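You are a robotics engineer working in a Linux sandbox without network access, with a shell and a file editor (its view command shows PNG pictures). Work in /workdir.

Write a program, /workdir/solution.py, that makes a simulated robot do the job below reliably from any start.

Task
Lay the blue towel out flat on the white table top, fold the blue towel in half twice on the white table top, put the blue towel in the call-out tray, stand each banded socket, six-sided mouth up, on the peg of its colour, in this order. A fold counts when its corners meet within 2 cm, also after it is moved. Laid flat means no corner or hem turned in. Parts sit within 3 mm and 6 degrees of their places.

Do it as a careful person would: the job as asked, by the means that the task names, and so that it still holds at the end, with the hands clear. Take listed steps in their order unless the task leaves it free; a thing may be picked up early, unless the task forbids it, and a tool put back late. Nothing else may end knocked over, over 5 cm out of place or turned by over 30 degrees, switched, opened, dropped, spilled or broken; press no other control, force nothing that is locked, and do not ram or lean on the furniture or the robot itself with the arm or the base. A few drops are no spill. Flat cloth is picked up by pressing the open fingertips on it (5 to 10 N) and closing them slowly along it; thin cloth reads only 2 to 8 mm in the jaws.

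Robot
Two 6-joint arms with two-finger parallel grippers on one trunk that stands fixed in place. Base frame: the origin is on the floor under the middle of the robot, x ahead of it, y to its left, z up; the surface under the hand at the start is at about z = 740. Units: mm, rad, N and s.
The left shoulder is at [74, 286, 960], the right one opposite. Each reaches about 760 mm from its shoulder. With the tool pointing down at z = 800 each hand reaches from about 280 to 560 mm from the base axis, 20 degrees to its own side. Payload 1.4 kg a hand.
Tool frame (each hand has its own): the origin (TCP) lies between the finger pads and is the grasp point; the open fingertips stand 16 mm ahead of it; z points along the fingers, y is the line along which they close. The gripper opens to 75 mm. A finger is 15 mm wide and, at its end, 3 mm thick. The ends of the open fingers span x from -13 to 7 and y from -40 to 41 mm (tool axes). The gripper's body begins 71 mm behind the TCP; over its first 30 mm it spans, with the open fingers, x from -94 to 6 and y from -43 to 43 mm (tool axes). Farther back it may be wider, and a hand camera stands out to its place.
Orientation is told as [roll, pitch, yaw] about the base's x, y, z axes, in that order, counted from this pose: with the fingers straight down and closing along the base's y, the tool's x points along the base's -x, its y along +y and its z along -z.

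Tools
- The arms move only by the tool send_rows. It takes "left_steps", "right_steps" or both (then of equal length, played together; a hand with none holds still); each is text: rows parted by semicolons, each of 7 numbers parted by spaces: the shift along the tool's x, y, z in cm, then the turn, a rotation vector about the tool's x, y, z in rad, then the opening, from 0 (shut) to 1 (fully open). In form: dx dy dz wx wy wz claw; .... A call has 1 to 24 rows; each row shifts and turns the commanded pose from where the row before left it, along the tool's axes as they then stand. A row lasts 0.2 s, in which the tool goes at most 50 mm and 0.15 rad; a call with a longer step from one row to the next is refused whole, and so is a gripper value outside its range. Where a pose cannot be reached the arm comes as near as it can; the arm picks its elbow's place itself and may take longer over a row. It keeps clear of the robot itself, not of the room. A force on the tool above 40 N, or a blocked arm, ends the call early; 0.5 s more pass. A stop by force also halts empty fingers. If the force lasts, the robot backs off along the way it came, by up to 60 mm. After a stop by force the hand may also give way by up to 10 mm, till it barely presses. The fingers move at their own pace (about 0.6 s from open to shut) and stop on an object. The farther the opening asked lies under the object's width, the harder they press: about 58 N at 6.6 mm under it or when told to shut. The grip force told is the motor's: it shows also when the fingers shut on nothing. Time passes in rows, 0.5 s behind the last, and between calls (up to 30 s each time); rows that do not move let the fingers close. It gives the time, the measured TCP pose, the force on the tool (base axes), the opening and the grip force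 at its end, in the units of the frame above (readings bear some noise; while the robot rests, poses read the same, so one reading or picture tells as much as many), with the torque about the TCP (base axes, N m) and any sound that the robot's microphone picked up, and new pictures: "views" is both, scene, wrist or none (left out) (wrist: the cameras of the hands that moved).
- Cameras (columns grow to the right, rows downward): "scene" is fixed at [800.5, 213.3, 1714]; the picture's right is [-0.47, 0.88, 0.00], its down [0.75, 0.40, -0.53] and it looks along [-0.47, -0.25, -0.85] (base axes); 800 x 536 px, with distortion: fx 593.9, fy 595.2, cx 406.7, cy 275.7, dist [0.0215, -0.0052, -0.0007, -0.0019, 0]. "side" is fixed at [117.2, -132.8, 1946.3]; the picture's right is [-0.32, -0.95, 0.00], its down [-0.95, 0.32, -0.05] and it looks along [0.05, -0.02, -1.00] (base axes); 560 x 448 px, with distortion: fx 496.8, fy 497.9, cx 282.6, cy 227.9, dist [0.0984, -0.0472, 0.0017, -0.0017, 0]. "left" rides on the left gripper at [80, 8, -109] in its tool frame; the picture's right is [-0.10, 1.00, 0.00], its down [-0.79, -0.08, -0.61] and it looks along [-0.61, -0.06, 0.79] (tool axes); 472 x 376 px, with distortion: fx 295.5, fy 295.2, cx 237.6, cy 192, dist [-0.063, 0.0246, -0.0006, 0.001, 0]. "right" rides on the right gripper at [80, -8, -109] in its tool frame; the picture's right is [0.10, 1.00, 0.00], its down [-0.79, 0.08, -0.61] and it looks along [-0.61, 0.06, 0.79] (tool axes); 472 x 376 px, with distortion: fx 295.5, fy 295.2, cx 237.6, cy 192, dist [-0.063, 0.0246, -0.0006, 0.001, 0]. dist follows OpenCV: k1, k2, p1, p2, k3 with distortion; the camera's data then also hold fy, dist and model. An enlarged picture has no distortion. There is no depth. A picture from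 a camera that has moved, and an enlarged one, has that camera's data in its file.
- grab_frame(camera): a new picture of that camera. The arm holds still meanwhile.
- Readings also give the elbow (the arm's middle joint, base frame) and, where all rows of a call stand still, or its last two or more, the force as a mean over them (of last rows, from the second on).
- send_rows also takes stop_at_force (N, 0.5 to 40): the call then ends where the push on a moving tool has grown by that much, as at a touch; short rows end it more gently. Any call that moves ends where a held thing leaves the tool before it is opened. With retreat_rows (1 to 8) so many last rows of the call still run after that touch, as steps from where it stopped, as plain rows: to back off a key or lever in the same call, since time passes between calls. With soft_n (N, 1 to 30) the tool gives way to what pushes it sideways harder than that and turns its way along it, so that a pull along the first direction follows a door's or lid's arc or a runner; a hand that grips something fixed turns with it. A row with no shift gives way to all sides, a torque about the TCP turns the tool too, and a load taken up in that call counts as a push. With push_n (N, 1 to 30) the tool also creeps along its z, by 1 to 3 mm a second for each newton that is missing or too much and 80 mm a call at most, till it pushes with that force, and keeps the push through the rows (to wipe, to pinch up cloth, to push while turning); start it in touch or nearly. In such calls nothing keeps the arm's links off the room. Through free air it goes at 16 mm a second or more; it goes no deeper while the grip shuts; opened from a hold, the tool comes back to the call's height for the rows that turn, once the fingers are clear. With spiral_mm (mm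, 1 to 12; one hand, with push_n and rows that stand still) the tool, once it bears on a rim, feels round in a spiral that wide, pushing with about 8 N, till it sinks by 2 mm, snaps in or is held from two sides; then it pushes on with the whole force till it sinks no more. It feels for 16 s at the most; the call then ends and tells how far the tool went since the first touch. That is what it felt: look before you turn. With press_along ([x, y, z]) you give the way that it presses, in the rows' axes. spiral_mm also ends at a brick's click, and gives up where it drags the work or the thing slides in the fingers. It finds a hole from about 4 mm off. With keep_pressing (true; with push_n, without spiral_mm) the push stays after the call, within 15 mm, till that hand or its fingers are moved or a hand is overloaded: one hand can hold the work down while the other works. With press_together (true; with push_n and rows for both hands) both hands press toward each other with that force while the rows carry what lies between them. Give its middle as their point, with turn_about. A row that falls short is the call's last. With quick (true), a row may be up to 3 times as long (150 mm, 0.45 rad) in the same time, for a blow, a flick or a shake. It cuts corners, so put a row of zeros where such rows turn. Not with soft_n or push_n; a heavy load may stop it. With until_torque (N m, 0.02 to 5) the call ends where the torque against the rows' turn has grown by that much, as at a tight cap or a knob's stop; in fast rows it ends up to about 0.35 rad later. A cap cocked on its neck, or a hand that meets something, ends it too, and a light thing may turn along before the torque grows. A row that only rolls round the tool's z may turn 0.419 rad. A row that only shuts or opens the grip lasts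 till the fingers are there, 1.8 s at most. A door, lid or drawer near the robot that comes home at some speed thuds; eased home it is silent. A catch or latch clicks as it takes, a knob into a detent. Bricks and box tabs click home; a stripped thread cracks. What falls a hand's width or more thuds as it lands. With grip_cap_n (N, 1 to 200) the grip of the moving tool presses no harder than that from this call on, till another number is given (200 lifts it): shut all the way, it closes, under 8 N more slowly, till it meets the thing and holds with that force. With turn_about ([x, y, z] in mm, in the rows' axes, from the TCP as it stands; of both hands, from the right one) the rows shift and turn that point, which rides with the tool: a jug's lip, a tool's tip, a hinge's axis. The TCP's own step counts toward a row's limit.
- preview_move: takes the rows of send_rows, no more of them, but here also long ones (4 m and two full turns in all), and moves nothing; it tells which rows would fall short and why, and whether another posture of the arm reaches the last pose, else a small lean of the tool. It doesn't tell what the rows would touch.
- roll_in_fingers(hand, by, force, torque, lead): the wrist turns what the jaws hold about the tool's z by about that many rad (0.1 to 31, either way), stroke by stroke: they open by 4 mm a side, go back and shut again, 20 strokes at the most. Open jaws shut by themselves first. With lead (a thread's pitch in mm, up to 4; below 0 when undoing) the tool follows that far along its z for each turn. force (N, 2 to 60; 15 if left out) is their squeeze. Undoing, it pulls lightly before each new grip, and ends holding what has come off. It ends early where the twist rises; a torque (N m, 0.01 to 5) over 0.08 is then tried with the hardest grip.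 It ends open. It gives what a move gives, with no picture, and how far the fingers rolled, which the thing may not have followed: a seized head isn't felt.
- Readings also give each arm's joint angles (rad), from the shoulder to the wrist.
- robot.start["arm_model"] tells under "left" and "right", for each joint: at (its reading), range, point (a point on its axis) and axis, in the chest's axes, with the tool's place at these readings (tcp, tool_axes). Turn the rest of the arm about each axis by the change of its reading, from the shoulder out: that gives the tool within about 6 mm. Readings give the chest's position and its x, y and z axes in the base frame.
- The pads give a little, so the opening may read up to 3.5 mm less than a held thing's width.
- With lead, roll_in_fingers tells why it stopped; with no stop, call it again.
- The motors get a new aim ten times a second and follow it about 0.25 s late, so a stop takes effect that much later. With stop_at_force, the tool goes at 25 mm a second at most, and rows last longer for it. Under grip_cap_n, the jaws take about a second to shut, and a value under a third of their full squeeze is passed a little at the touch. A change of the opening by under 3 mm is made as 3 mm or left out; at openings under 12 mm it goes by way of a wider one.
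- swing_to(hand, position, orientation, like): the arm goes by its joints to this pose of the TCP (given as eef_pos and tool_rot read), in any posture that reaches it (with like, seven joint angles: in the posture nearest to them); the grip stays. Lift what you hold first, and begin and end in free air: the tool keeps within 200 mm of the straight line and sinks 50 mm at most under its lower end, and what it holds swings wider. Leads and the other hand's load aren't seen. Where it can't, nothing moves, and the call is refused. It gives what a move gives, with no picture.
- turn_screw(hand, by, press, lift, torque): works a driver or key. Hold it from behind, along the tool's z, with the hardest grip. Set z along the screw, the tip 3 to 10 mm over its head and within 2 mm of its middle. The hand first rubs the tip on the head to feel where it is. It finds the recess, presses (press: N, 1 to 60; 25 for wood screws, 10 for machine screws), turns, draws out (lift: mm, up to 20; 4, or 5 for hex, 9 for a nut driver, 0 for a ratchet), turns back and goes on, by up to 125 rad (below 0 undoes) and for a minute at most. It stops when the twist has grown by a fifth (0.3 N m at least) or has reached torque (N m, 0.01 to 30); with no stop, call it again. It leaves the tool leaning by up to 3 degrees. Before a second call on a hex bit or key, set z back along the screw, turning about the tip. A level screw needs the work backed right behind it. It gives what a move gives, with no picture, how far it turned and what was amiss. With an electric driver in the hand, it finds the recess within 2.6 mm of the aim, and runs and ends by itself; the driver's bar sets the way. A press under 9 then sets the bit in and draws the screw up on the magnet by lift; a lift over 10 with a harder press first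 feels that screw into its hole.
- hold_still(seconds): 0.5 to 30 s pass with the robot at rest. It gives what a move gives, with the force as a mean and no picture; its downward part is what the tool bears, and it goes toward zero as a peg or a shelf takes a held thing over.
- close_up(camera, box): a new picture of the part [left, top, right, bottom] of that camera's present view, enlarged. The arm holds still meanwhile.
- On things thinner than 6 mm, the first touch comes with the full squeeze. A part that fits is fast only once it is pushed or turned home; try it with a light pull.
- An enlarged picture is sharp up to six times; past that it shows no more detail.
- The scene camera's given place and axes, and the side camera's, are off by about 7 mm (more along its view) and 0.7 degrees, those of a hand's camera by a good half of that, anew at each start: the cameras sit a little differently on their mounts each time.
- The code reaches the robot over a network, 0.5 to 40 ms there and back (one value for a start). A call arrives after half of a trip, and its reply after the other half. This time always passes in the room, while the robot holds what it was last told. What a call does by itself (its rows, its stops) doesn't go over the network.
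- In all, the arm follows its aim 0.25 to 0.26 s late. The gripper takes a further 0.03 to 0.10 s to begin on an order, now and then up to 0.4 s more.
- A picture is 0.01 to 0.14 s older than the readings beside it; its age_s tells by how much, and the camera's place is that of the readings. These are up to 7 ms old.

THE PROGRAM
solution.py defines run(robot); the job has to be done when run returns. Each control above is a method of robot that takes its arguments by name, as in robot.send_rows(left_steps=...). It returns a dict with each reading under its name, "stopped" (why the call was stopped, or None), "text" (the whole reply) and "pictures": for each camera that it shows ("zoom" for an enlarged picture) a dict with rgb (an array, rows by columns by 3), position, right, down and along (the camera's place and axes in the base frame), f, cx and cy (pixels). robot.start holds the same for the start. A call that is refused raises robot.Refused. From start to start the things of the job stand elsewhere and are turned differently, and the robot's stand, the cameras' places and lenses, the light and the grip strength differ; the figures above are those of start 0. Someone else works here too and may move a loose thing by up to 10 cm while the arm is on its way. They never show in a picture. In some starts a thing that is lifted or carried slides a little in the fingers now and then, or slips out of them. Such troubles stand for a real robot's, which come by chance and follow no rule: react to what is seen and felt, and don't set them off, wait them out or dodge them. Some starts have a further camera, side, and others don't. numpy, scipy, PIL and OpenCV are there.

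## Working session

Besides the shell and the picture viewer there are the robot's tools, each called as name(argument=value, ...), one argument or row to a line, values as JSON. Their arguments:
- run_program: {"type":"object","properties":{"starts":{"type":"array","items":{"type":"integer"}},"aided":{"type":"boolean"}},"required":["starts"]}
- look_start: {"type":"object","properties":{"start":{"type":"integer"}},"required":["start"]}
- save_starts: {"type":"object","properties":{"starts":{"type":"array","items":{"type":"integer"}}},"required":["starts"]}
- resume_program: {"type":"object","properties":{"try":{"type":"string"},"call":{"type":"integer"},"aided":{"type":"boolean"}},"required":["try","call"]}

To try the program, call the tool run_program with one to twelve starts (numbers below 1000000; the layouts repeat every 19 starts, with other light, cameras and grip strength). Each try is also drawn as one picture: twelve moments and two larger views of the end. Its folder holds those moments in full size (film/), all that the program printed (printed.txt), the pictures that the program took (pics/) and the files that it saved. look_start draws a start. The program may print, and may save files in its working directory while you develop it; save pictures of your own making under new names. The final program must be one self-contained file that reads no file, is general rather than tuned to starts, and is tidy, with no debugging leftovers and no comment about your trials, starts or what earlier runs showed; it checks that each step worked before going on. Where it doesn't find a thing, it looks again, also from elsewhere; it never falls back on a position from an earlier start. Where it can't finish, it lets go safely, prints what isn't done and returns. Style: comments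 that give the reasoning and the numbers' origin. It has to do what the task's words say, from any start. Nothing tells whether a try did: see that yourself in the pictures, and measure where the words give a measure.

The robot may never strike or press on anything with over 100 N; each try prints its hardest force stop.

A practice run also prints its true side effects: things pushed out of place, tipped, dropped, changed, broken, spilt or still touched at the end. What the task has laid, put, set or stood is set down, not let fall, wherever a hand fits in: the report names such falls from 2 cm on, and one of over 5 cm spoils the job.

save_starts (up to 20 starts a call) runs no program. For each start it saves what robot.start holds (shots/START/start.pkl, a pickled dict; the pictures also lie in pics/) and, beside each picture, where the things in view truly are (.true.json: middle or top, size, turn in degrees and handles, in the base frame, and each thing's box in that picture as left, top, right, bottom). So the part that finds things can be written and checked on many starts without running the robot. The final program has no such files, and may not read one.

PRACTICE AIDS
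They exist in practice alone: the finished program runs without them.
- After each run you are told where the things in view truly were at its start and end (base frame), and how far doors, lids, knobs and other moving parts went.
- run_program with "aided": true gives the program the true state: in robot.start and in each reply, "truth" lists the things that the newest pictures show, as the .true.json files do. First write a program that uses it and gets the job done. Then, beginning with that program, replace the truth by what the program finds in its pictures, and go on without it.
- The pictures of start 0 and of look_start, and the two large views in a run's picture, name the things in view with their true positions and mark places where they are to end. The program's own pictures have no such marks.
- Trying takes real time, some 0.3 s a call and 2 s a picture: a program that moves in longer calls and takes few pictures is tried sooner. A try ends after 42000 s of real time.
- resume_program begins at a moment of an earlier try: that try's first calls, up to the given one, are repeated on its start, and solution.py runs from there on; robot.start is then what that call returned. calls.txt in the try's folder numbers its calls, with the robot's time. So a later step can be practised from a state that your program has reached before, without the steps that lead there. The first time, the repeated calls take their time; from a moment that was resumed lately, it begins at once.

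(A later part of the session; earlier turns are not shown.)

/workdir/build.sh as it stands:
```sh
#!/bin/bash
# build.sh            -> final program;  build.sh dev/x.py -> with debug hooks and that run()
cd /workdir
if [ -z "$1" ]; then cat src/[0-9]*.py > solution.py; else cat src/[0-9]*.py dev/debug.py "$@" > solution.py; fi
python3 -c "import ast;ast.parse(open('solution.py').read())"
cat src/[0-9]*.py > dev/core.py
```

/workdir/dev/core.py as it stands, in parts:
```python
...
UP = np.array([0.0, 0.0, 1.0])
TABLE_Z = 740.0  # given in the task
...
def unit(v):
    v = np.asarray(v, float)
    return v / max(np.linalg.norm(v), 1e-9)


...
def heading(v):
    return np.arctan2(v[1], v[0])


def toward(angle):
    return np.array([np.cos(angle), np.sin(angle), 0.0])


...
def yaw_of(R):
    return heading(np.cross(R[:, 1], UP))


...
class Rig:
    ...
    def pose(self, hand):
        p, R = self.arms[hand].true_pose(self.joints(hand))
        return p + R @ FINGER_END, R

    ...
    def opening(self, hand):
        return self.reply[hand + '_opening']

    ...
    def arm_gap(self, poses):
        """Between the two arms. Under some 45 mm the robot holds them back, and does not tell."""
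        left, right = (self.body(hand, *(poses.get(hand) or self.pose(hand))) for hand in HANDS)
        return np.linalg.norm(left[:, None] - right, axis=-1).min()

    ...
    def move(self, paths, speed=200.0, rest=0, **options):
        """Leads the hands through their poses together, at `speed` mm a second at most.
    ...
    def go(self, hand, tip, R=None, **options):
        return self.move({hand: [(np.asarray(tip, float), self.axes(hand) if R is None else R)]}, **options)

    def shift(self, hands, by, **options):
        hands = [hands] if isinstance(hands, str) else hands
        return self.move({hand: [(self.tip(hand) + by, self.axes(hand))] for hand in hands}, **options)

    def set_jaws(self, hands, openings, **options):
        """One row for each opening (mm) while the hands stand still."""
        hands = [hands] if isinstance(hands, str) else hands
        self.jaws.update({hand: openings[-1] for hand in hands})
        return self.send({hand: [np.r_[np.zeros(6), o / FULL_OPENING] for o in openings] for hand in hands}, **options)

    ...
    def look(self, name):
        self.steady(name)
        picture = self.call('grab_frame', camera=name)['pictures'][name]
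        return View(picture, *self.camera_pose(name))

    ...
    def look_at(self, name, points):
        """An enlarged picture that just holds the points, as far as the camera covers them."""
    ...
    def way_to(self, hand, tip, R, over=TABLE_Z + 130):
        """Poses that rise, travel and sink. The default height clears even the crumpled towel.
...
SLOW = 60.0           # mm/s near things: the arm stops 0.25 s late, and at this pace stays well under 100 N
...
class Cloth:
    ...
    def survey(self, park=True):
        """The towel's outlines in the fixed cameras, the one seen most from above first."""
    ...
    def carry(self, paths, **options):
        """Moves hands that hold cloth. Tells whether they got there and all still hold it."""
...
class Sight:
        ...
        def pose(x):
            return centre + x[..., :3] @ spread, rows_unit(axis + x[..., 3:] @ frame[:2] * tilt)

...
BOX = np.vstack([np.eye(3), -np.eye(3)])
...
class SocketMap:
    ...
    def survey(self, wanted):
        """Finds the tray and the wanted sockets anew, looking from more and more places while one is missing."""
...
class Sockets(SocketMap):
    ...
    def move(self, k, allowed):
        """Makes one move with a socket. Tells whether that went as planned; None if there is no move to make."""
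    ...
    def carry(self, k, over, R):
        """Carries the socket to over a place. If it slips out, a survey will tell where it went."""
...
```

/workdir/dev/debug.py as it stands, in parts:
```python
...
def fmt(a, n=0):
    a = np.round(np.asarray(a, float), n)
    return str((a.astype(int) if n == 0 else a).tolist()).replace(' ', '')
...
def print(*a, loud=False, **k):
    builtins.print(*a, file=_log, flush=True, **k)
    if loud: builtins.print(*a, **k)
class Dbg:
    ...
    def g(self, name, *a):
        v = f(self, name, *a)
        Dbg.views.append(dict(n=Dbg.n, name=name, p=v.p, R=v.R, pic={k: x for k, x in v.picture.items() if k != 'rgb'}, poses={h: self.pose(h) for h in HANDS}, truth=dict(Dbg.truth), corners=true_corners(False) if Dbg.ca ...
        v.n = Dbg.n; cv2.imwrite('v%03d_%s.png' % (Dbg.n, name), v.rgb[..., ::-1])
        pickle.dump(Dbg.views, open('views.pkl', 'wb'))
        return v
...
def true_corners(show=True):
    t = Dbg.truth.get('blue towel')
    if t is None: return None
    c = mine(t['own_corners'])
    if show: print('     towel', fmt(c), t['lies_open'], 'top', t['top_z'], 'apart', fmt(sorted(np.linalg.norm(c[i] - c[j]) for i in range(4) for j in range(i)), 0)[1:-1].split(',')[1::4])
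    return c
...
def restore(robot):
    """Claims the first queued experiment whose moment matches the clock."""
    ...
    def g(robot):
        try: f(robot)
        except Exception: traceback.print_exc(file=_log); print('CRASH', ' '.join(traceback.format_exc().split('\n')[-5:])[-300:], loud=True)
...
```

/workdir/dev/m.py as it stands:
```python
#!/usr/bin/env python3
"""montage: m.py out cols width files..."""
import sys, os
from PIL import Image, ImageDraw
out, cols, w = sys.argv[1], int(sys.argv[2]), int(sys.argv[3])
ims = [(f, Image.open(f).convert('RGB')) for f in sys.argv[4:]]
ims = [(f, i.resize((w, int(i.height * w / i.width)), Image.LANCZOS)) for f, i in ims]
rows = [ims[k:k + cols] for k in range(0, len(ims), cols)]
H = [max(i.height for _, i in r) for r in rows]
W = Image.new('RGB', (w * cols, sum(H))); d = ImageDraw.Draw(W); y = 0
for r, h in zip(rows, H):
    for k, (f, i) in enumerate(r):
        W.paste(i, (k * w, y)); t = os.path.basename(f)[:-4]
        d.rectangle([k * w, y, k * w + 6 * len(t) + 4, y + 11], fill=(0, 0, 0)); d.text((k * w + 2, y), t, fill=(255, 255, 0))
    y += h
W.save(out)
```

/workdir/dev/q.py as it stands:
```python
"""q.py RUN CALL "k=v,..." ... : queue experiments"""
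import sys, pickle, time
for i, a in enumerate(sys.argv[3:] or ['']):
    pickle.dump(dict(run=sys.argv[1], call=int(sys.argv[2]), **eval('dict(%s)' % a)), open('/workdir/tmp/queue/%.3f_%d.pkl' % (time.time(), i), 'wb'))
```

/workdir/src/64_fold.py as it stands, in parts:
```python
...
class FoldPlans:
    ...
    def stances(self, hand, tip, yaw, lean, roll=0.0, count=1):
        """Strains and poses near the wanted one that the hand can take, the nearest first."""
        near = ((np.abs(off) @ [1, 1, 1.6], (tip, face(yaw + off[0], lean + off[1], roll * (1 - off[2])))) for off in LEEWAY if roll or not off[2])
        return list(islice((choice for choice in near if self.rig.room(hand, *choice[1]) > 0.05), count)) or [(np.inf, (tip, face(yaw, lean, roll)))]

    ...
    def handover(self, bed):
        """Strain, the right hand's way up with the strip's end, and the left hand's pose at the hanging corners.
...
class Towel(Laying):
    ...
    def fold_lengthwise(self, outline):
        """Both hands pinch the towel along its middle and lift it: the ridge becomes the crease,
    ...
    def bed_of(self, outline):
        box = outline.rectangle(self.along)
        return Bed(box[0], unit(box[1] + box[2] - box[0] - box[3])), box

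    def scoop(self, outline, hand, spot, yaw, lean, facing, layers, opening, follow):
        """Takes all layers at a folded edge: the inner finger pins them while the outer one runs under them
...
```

View /workdir/tmp/a.png

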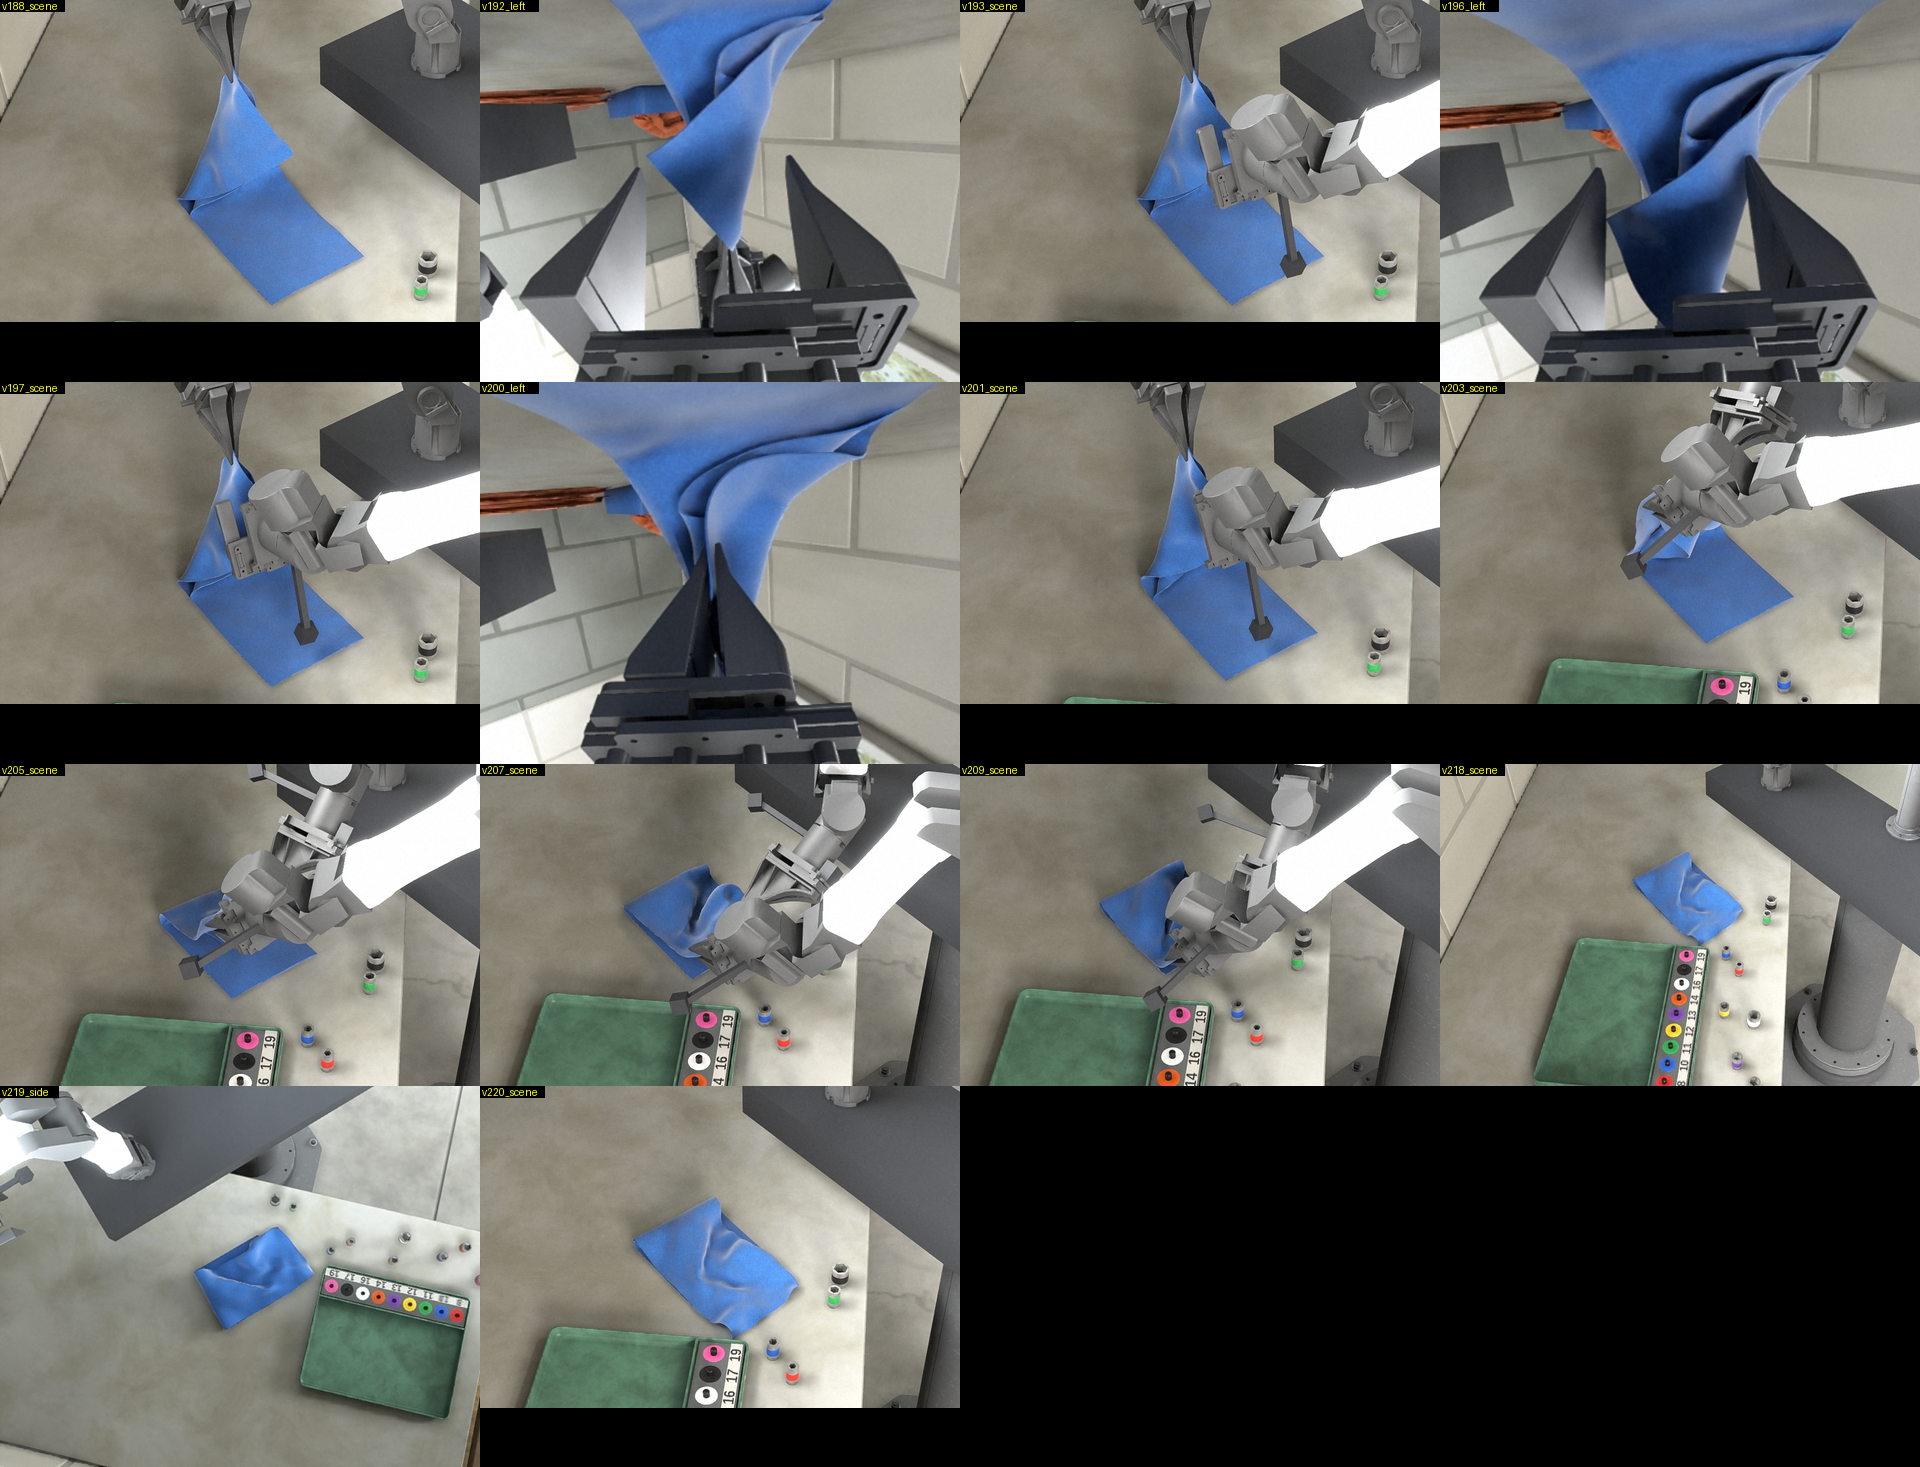

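```bash
cd /workdir; grep -h "SNAP\|EXP" runs/08[4-7]*/log.txt | cut -c1-150; cd dev; python3 m.py ../tmp/a.png 4 480 $(for r in 084_start7 085_start10 086_start7 087_start10; do for n in $(grep "SNAP apex\|SNAP over0" ../runs/$r/log.txt | awk '{print $3}'); do ls ../runs/$r/v${n}_scene.png; done; done)
```

```text
EXP {'run': '065_start7', 'call': 175, 'k': 0.5}
SNAP scooped 188 max 439 [[-5,-13,1],[-11,-8,3],[-443,0,2],[-437,0,1]] hand [-402,-80,26] o3.8
SNAP up 190 max 395 [[-9,-11,1],[-17,-5,3],[-400,-35,58],[-400,-46,41]] hand [-342,-78,115] o3.8
SNAP apex 192 max 246 [[-9,-11,1],[-17,-5,3],[-206,21,144],[-215,7,112]] hand [-219,-69,168] o3.8
SNAP over 194 max 73 [[-9,-11,1],[-17,-5,3],[-42,-74,4],[-56,-52,3]] hand [-35,-69,59] o3.8
SNAP down 196 max 84 [[-9,-11,1],[-17,-5,3],[-52,-81,3],[-56,-47,3]] hand [-28,-80,16] o3.8
SNAP end 201 max 84 [[-9,-12,1],[-17,-6,3],[-52,-82,3],[-56,-47,3]] hand [-23,-285,213] o75.1
EXP {'run': '078_start10', 'call': 230, 'k': 0.5}
SNAP scooped 243 max 442 [[-443,-2,3],[-437,-3,1],[-1,-9,1],[-13,-5,4]] hand [-410,-89,28] o8.7
SNAP up 245 max 394 [[-389,-19,57],[-396,-30,48],[-5,-7,1],[-17,-3,4]] hand [-348,-82,116] o4.2
SNAP apex 247 max 294 [[-236,23,140],[-269,7,129],[-5,-7,1],[-17,-3,4]] hand [-224,-71,169] o4.5
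SNAP over 249 max 64 [[-40,-60,3],[-53,-34,3],[-5,-7,1],[-17,-3,4]] hand [-41,-78,59] o4.2
SNAP down 251 max 63 [[-40,-59,3],[-52,-36,3],[-5,-7,1],[-17,-3,3]] hand [-38,-85,16] o4.2
SNAP end 256 max 63 [[-39,-59,4],[-52,-35,3],[-5,-7,1],[-17,-3,4]] hand [-94,-335,212] o74.7
EXP {'run': '065_start7', 'call': 175, 'o': 45, 'deep': 30, 'lands': [(80, 115), (50, 115, 1.45), (110, 130)]}
SNAP scooped 188 max 435 [[1,-5,1],[-5,0,3],[-434,11,2],[-429,10,1]] hand [-404,-113,26] o2.3
SNAP apex 190 max 240 [[-1,-4,1],[-7,1,3],[-212,15,78],[-231,2,69]] hand [-217,-80,170] o2.3
SNAP over0 192 max 72 [[-1,-4,1],[-7,1,3],[-44,-61,4],[-33,-23,5]] hand [-38,-33,112] o2.3
SNAP down0 194 max 68 [[0,-5,1],[-7,0,5],[-40,-59,3],[-32,-24,4]] hand [-26,-114,15] o2.3
SNAP over1 196 max 79 [[0,-5,1],[-7,0,3],[-59,-57,4],[-33,-27,4]] hand [-48,-101,56] o2.3
SNAP down1 198 max 77 [[0,-6,1],[-7,0,3],[-54,-60,3],[-32,-29,4]] hand [-29,-113,15] o2.3
SNAP over2 200 max 78 [[0,-6,1],[-7,0,3],[-56,-58,14],[-21,-14,4]] hand [-51,-82,62] o2.3
SNAP down2 202 max 77 [[1,-8,1],[-6,-2,3],[-67,-44,3],[-25,-22,4]] hand [-27,-115,15] o2.3
SNAP end 207 max 74 [[1,-9,1],[-6,-3,3],[-68,-38,4],[-23,-21,4]] hand [-26,-289,212] o74.8
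EXP {'run': '078_start10', 'call': 230, 'o': 55, 'deep': 40, 't': 5, 'lands': [(110, 130, 1.4), (80, 115), (50, 100, 1.45)]}
SNAP scooped 243 max 444 [[-441,-17,7],[-436,-17,1],[3,-5,1],[-10,-1,3]] hand [-405,-139,26] o2.1
SNAP apex 245 max 343 [[-305,-57,121],[-326,-71,77],[2,-5,1],[-10,-1,4]] hand [-227,-74,169] o2.1
SNAP over0 247 max 53 [[12,28,20],[-20,40,18],[3,-5,1],[-10,-1,4]] hand [-42,5,130] o2.1
SNAP down0 249 max 40 [[20,11,1],[-19,19,3],[3,-7,1],[-9,-3,3]] hand [-37,-107,15] o2.4
SNAP over1 251 max 38 [[3,-19,4],[-20,11,3],[3,-7,1],[-9,-3,3]] hand [-47,-29,112] o2.4
SNAP down1 253 max 49 [[8,-16,1],[-11,28,8],[4,-7,1],[-9,-4,3]] hand [-40,-106,13] o2.4
SNAP over2 255 max 31 [[1,-27,3],[-20,-4,4],[3,-7,1],[-9,-3,2]] hand [-42,-59,100] o2.1
SNAP down2 257 max 33 [[6,-20,1],[-21,-2,1],[3,-7,1],[-9,-4,3]] hand [-40,-104,14] o2.1
SNAP end 262 max 33 [[7,-17,2],[-21,0,1],[3,-7,1],[-9,-3,2]] hand [-94,-334,207] o74.4
```

View /workdir/tmp/a.png

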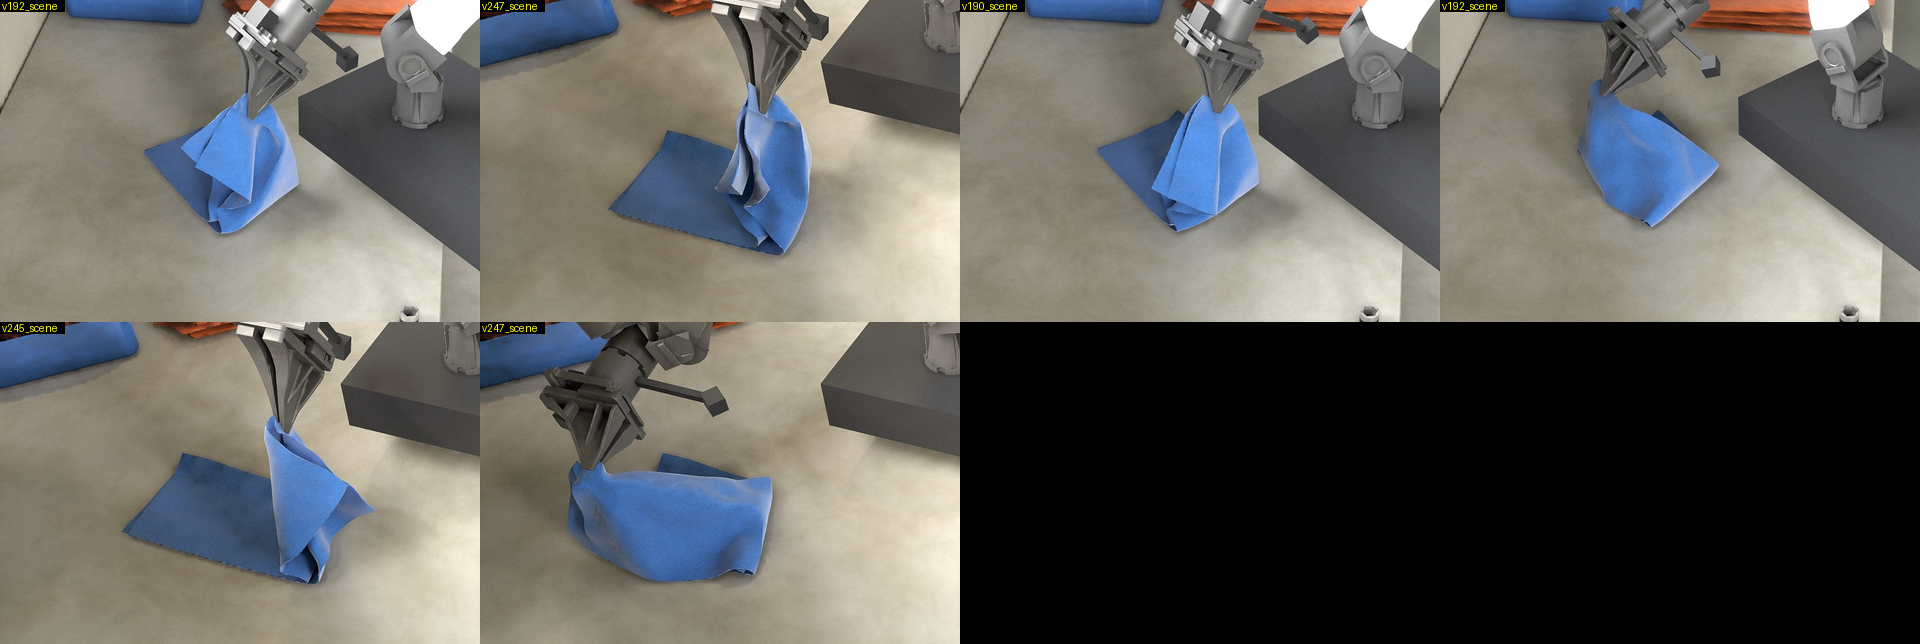

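```bash
cd /workdir
cat > dev/p41.py <<'E'
# friction squeegee trials on the hanging ear
@guarded
def run(robot):
    rig, shop, q = restore(robot); g = q.get
    t = Towel(shop); plans = t.plans
    t.fold_lengthwise(t.survey()[0]); outline = t.survey()[0]
    bed, box = t.bed_of(outline); _, way_up, _ = plans.handover(bed)
    t.scoop(outline, 'right', box[1] - 28 * bed.along + 7.5 * bed.out, heading(bed.along), 0.3, -bed.out, 3, 45.0, 0.5)
    def ear(what):
        rig.look('left') if what != 'up' else rig.look_at('scene', rig.tip('right') + 150 * BOX)
        c = true_corners(False); tip, R = rig.pose('right'); k = np.sort(np.argsort(np.linalg.norm(c - tip, axis=1))[:2])
        f = toward(yaw_of(R)); A = np.array([f, np.cross(UP, f), UP])
        print('SNAP', what, Dbg.n, fmt((c[k] - tip) @ A.T), 'apart %.0f' % np.linalg.norm(c[k[0]] - c[k[1]]), 'l', fmt(A @ (rig.tip('left') - tip)), 'o%.1f g%.0f' % (rig.opening('left'), rig.reply['left_gripper_force']), 'ro%.1f' % rig.opening('right'), loud=what != 'x')
    for n, (r0, slope, cap, more) in enumerate(g('trials')):
        t.carry({'right': way_up if n == 0 else [way_up[2], way_up[1], way_up[2], way_up[3]]}, speed=100, rest=3); ear('up')
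        tip, R = rig.pose('right'); f = toward(yaw_of(R)); line = np.cos(slope) * f - np.sin(slope) * UP; deep = unit(line * line[2] - UP)
        _, (_, A) = plans.stances('left', tip + r0 * line + more * deep, heading(-f), 1.25)[0]
        rig.jaws['left'] = 75.0
        first = tip + r0 * line + more * deep
        rig.move({'left': rig.way_to('left', first - 90 * A[:, 2], A, TABLE_Z + 150)}, speed=240)
        rig.go('left', first, A, speed=SLOW, rest=1); print('gap %.0f' % rig.arm_gap({}))
        rig.set_jaws('left', [40, 15] + [0] * 7, grip_cap_n=cap); ear('shut')
        rig.go('left', tip + 103 * line + more * deep, A, speed=40, rest=1); ear('slid')
        rig.set_jaws('left', [0] * 4, grip_cap_n=200); ear('held')
        rig.set_jaws('left', [40, 75]); rig.shift('left', -120 * A[:, 2] + 40 * UP)
E
./build.sh dev/p41.py && cd dev && python3 q.py 065_start7 150 "trials=[(35,.96,2,6),(35,.96,1,6),(28,.96,4,6),(35,.8,2,10)]"
```

```text
(no output)
```

resume_program(
  try="065_start7",
  call=150,
  aided=true,
)

```text
start 7: the program ran to its end; ended at 486 s after 99 calls; force stops 0; side effects: blue towel is still touched; picture: runs/090_start7/film.png
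truly, at the start (base frame, mm): blue towel middle [397.0, -260.0, 768.0], its own corners [[517.0, -193.0, 741.0], [432.0, -250.0, 741.0], [251.0, -316.0, 741.0], [350.0, -186.0, 741.0]], 20% lying open; white table top top [304.0, -474.0, 740.0], turned 45.0 degrees; call-out tray top [678.0, -70.0, 744.0], turned -135.0 degrees; red banded socket middle [430.0, 8.0, 755.0], turned -157.0 degrees; blue banded socket middle [424.0, -40.0, 755.0], turned -175.0 degrees; green banded socket middle [297.0, -60.0, 755.0], turned 97.0 degrees; yellow banded socket middle [515.0, 65.0, 755.0], turned 95.0 degrees; purple banded socket middle [566.0, 163.0, 755.0], turned -68.0 degrees; orange banded socket middle [576.0, 218.0, 755.0], turned 37.0 degrees; white banded socket middle [487.0, 116.0, 755.0], turned -174.0 degrees; black banded socket middle [262.0, -85.0, 755.0], turned -33.0 degrees; pink banded socket middle [656.0, 210.0, 755.0], turned -67.0 degrees
truly, at the end (base frame, mm): blue towel middle [371.0, -315.0, 782.0], its own corners [[348.0, -303.0, 802.0], [347.0, -326.0, 797.0], [454.0, -155.0, 743.0], [453.0, -159.0, 741.0]], 30% lying open; white table top top [304.0, -474.0, 740.0], turned 45.0 degrees; call-out tray top [678.0, -70.0, 744.0], turned -135.0 degrees; red banded socket middle [430.0, 8.0, 755.0], turned -157.0 degrees; blue banded socket middle [424.0, -40.0, 755.0], turned -175.0 degrees; green banded socket middle [297.0, -60.0, 755.0], turned 97.0 degrees; yellow banded socket middle [515.0, 65.0, 755.0], turned 95.0 degrees; purple banded socket middle [566.0, 163.0, 755.0], turned -68.0 degrees; orange banded socket middle [576.0, 218.0, 755.0], turned 37.0 degrees; white banded socket middle [487.0, 116.0, 755.0], turned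 -174.0 degrees; black banded socket middle [262.0, -85.0, 755.0], turned -33.0 degrees; pink banded socket middle [656.0, 210.0, 755.0], turned -67.0 degrees; call-out tray middle [654.0, -46.0, 754.0], turned -135.0 degrees
EXP {'run': '065_start7', 'call': 150, 'trials': [(35, 0.96, 2, 6), (35, 0.96, 1, 6), (28, 0.96, 4, 6), (35, 0.8, 2, 10)]}
SNAP up 187 [[64,32,-107],[62,37,-104]] apart 6 l [832,513,25] o75.1 g0 ro2.9
SNAP shut 193 [[95,20,-94],[88,21,-94]] apart 6 l [15,4,-35] o2.9 g6 ro2.9
SNAP slid 196 [[105,-1,-91],[95,6,-96]] apart 13 l [40,-5,-56] o2.9 g6 ro2.9
SNAP held 199 [[105,-1,-91],[95,6,-96]] apart 13 l [39,-5,-55] o2.6 g54 ro2.9
SNAP up 204 [[91,9,-100],[74,16,-108]] apart 20 l [174,1,-23] o75.1 g0 ro2.9
SNAP shut 209 [[92,17,-97],[79,20,-104]] apart 15 l [18,3,-32] o2.9 g6 ro2.9
SNAP slid 212 [[98,-6,-99],[83,3,-108]] apart 19 l [41,-5,-58] o3.2 g5 ro2.9
SNAP held 215 [[98,-5,-99],[84,3,-108]] apart 18 l [41,-5,-58] o2.6 g54 ro2.9
SNAP up 220 [[87,12,-105],[69,29,-110]] apart 25 l [171,-2,-24] o75.1 g0 ro2.6
SNAP shut 225 [[84,16,-105],[71,23,-109]] apart 15 l [15,1,-26] o2.9 g8 ro2.9
SNAP slid 228 [[78,11,-118],[63,16,-121]] apart 16 l [29,-6,-39] o2.9 g8 ro2.6
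SNAP held 231 [[77,11,-118],[64,16,-121]] apart 15 l [29,-6,-39] o2.6 g54 ro2.6
SNAP up 236 [[64,24,-122],[35,28,-128]] apart 30 l [166,16,-10] o74.5 g0 ro2.6
SNAP shut 241 [[63,19,-121],[44,13,-126]] apart 21 l [19,0,-31] o2.9 g6 ro2.6
SNAP slid 244 [[66,12,-128],[36,20,-129]] apart 30 l [57,-3,-70] o2.3 g2 ro2.6
SNAP held 247 [[66,13,-128],[38,20,-129]] apart 30 l [58,-3,-70] o1.7 g54 ro2.6
```

```bash
cd /workdir; wc -l src/*.py dev/debug.py; ls runs | tail -5
```

```text
   152 src/10_geometry.py
    80 src/20_view.py
   269 src/30_rig.py
   268 src/40_rail.py
    78 src/45_table.py
   179 src/50_outline.py
   218 src/60_towel.py
   268 src/62_lay.py
   349 src/64_fold.py
   203 src/70_sight.py
   304 src/72_sockets.py
   226 src/74_handle.py
   103 src/80_job.py
   124 dev/debug.py
  2821 total
086_start7
087_start10
088_start7
089_start7
090_start7
```

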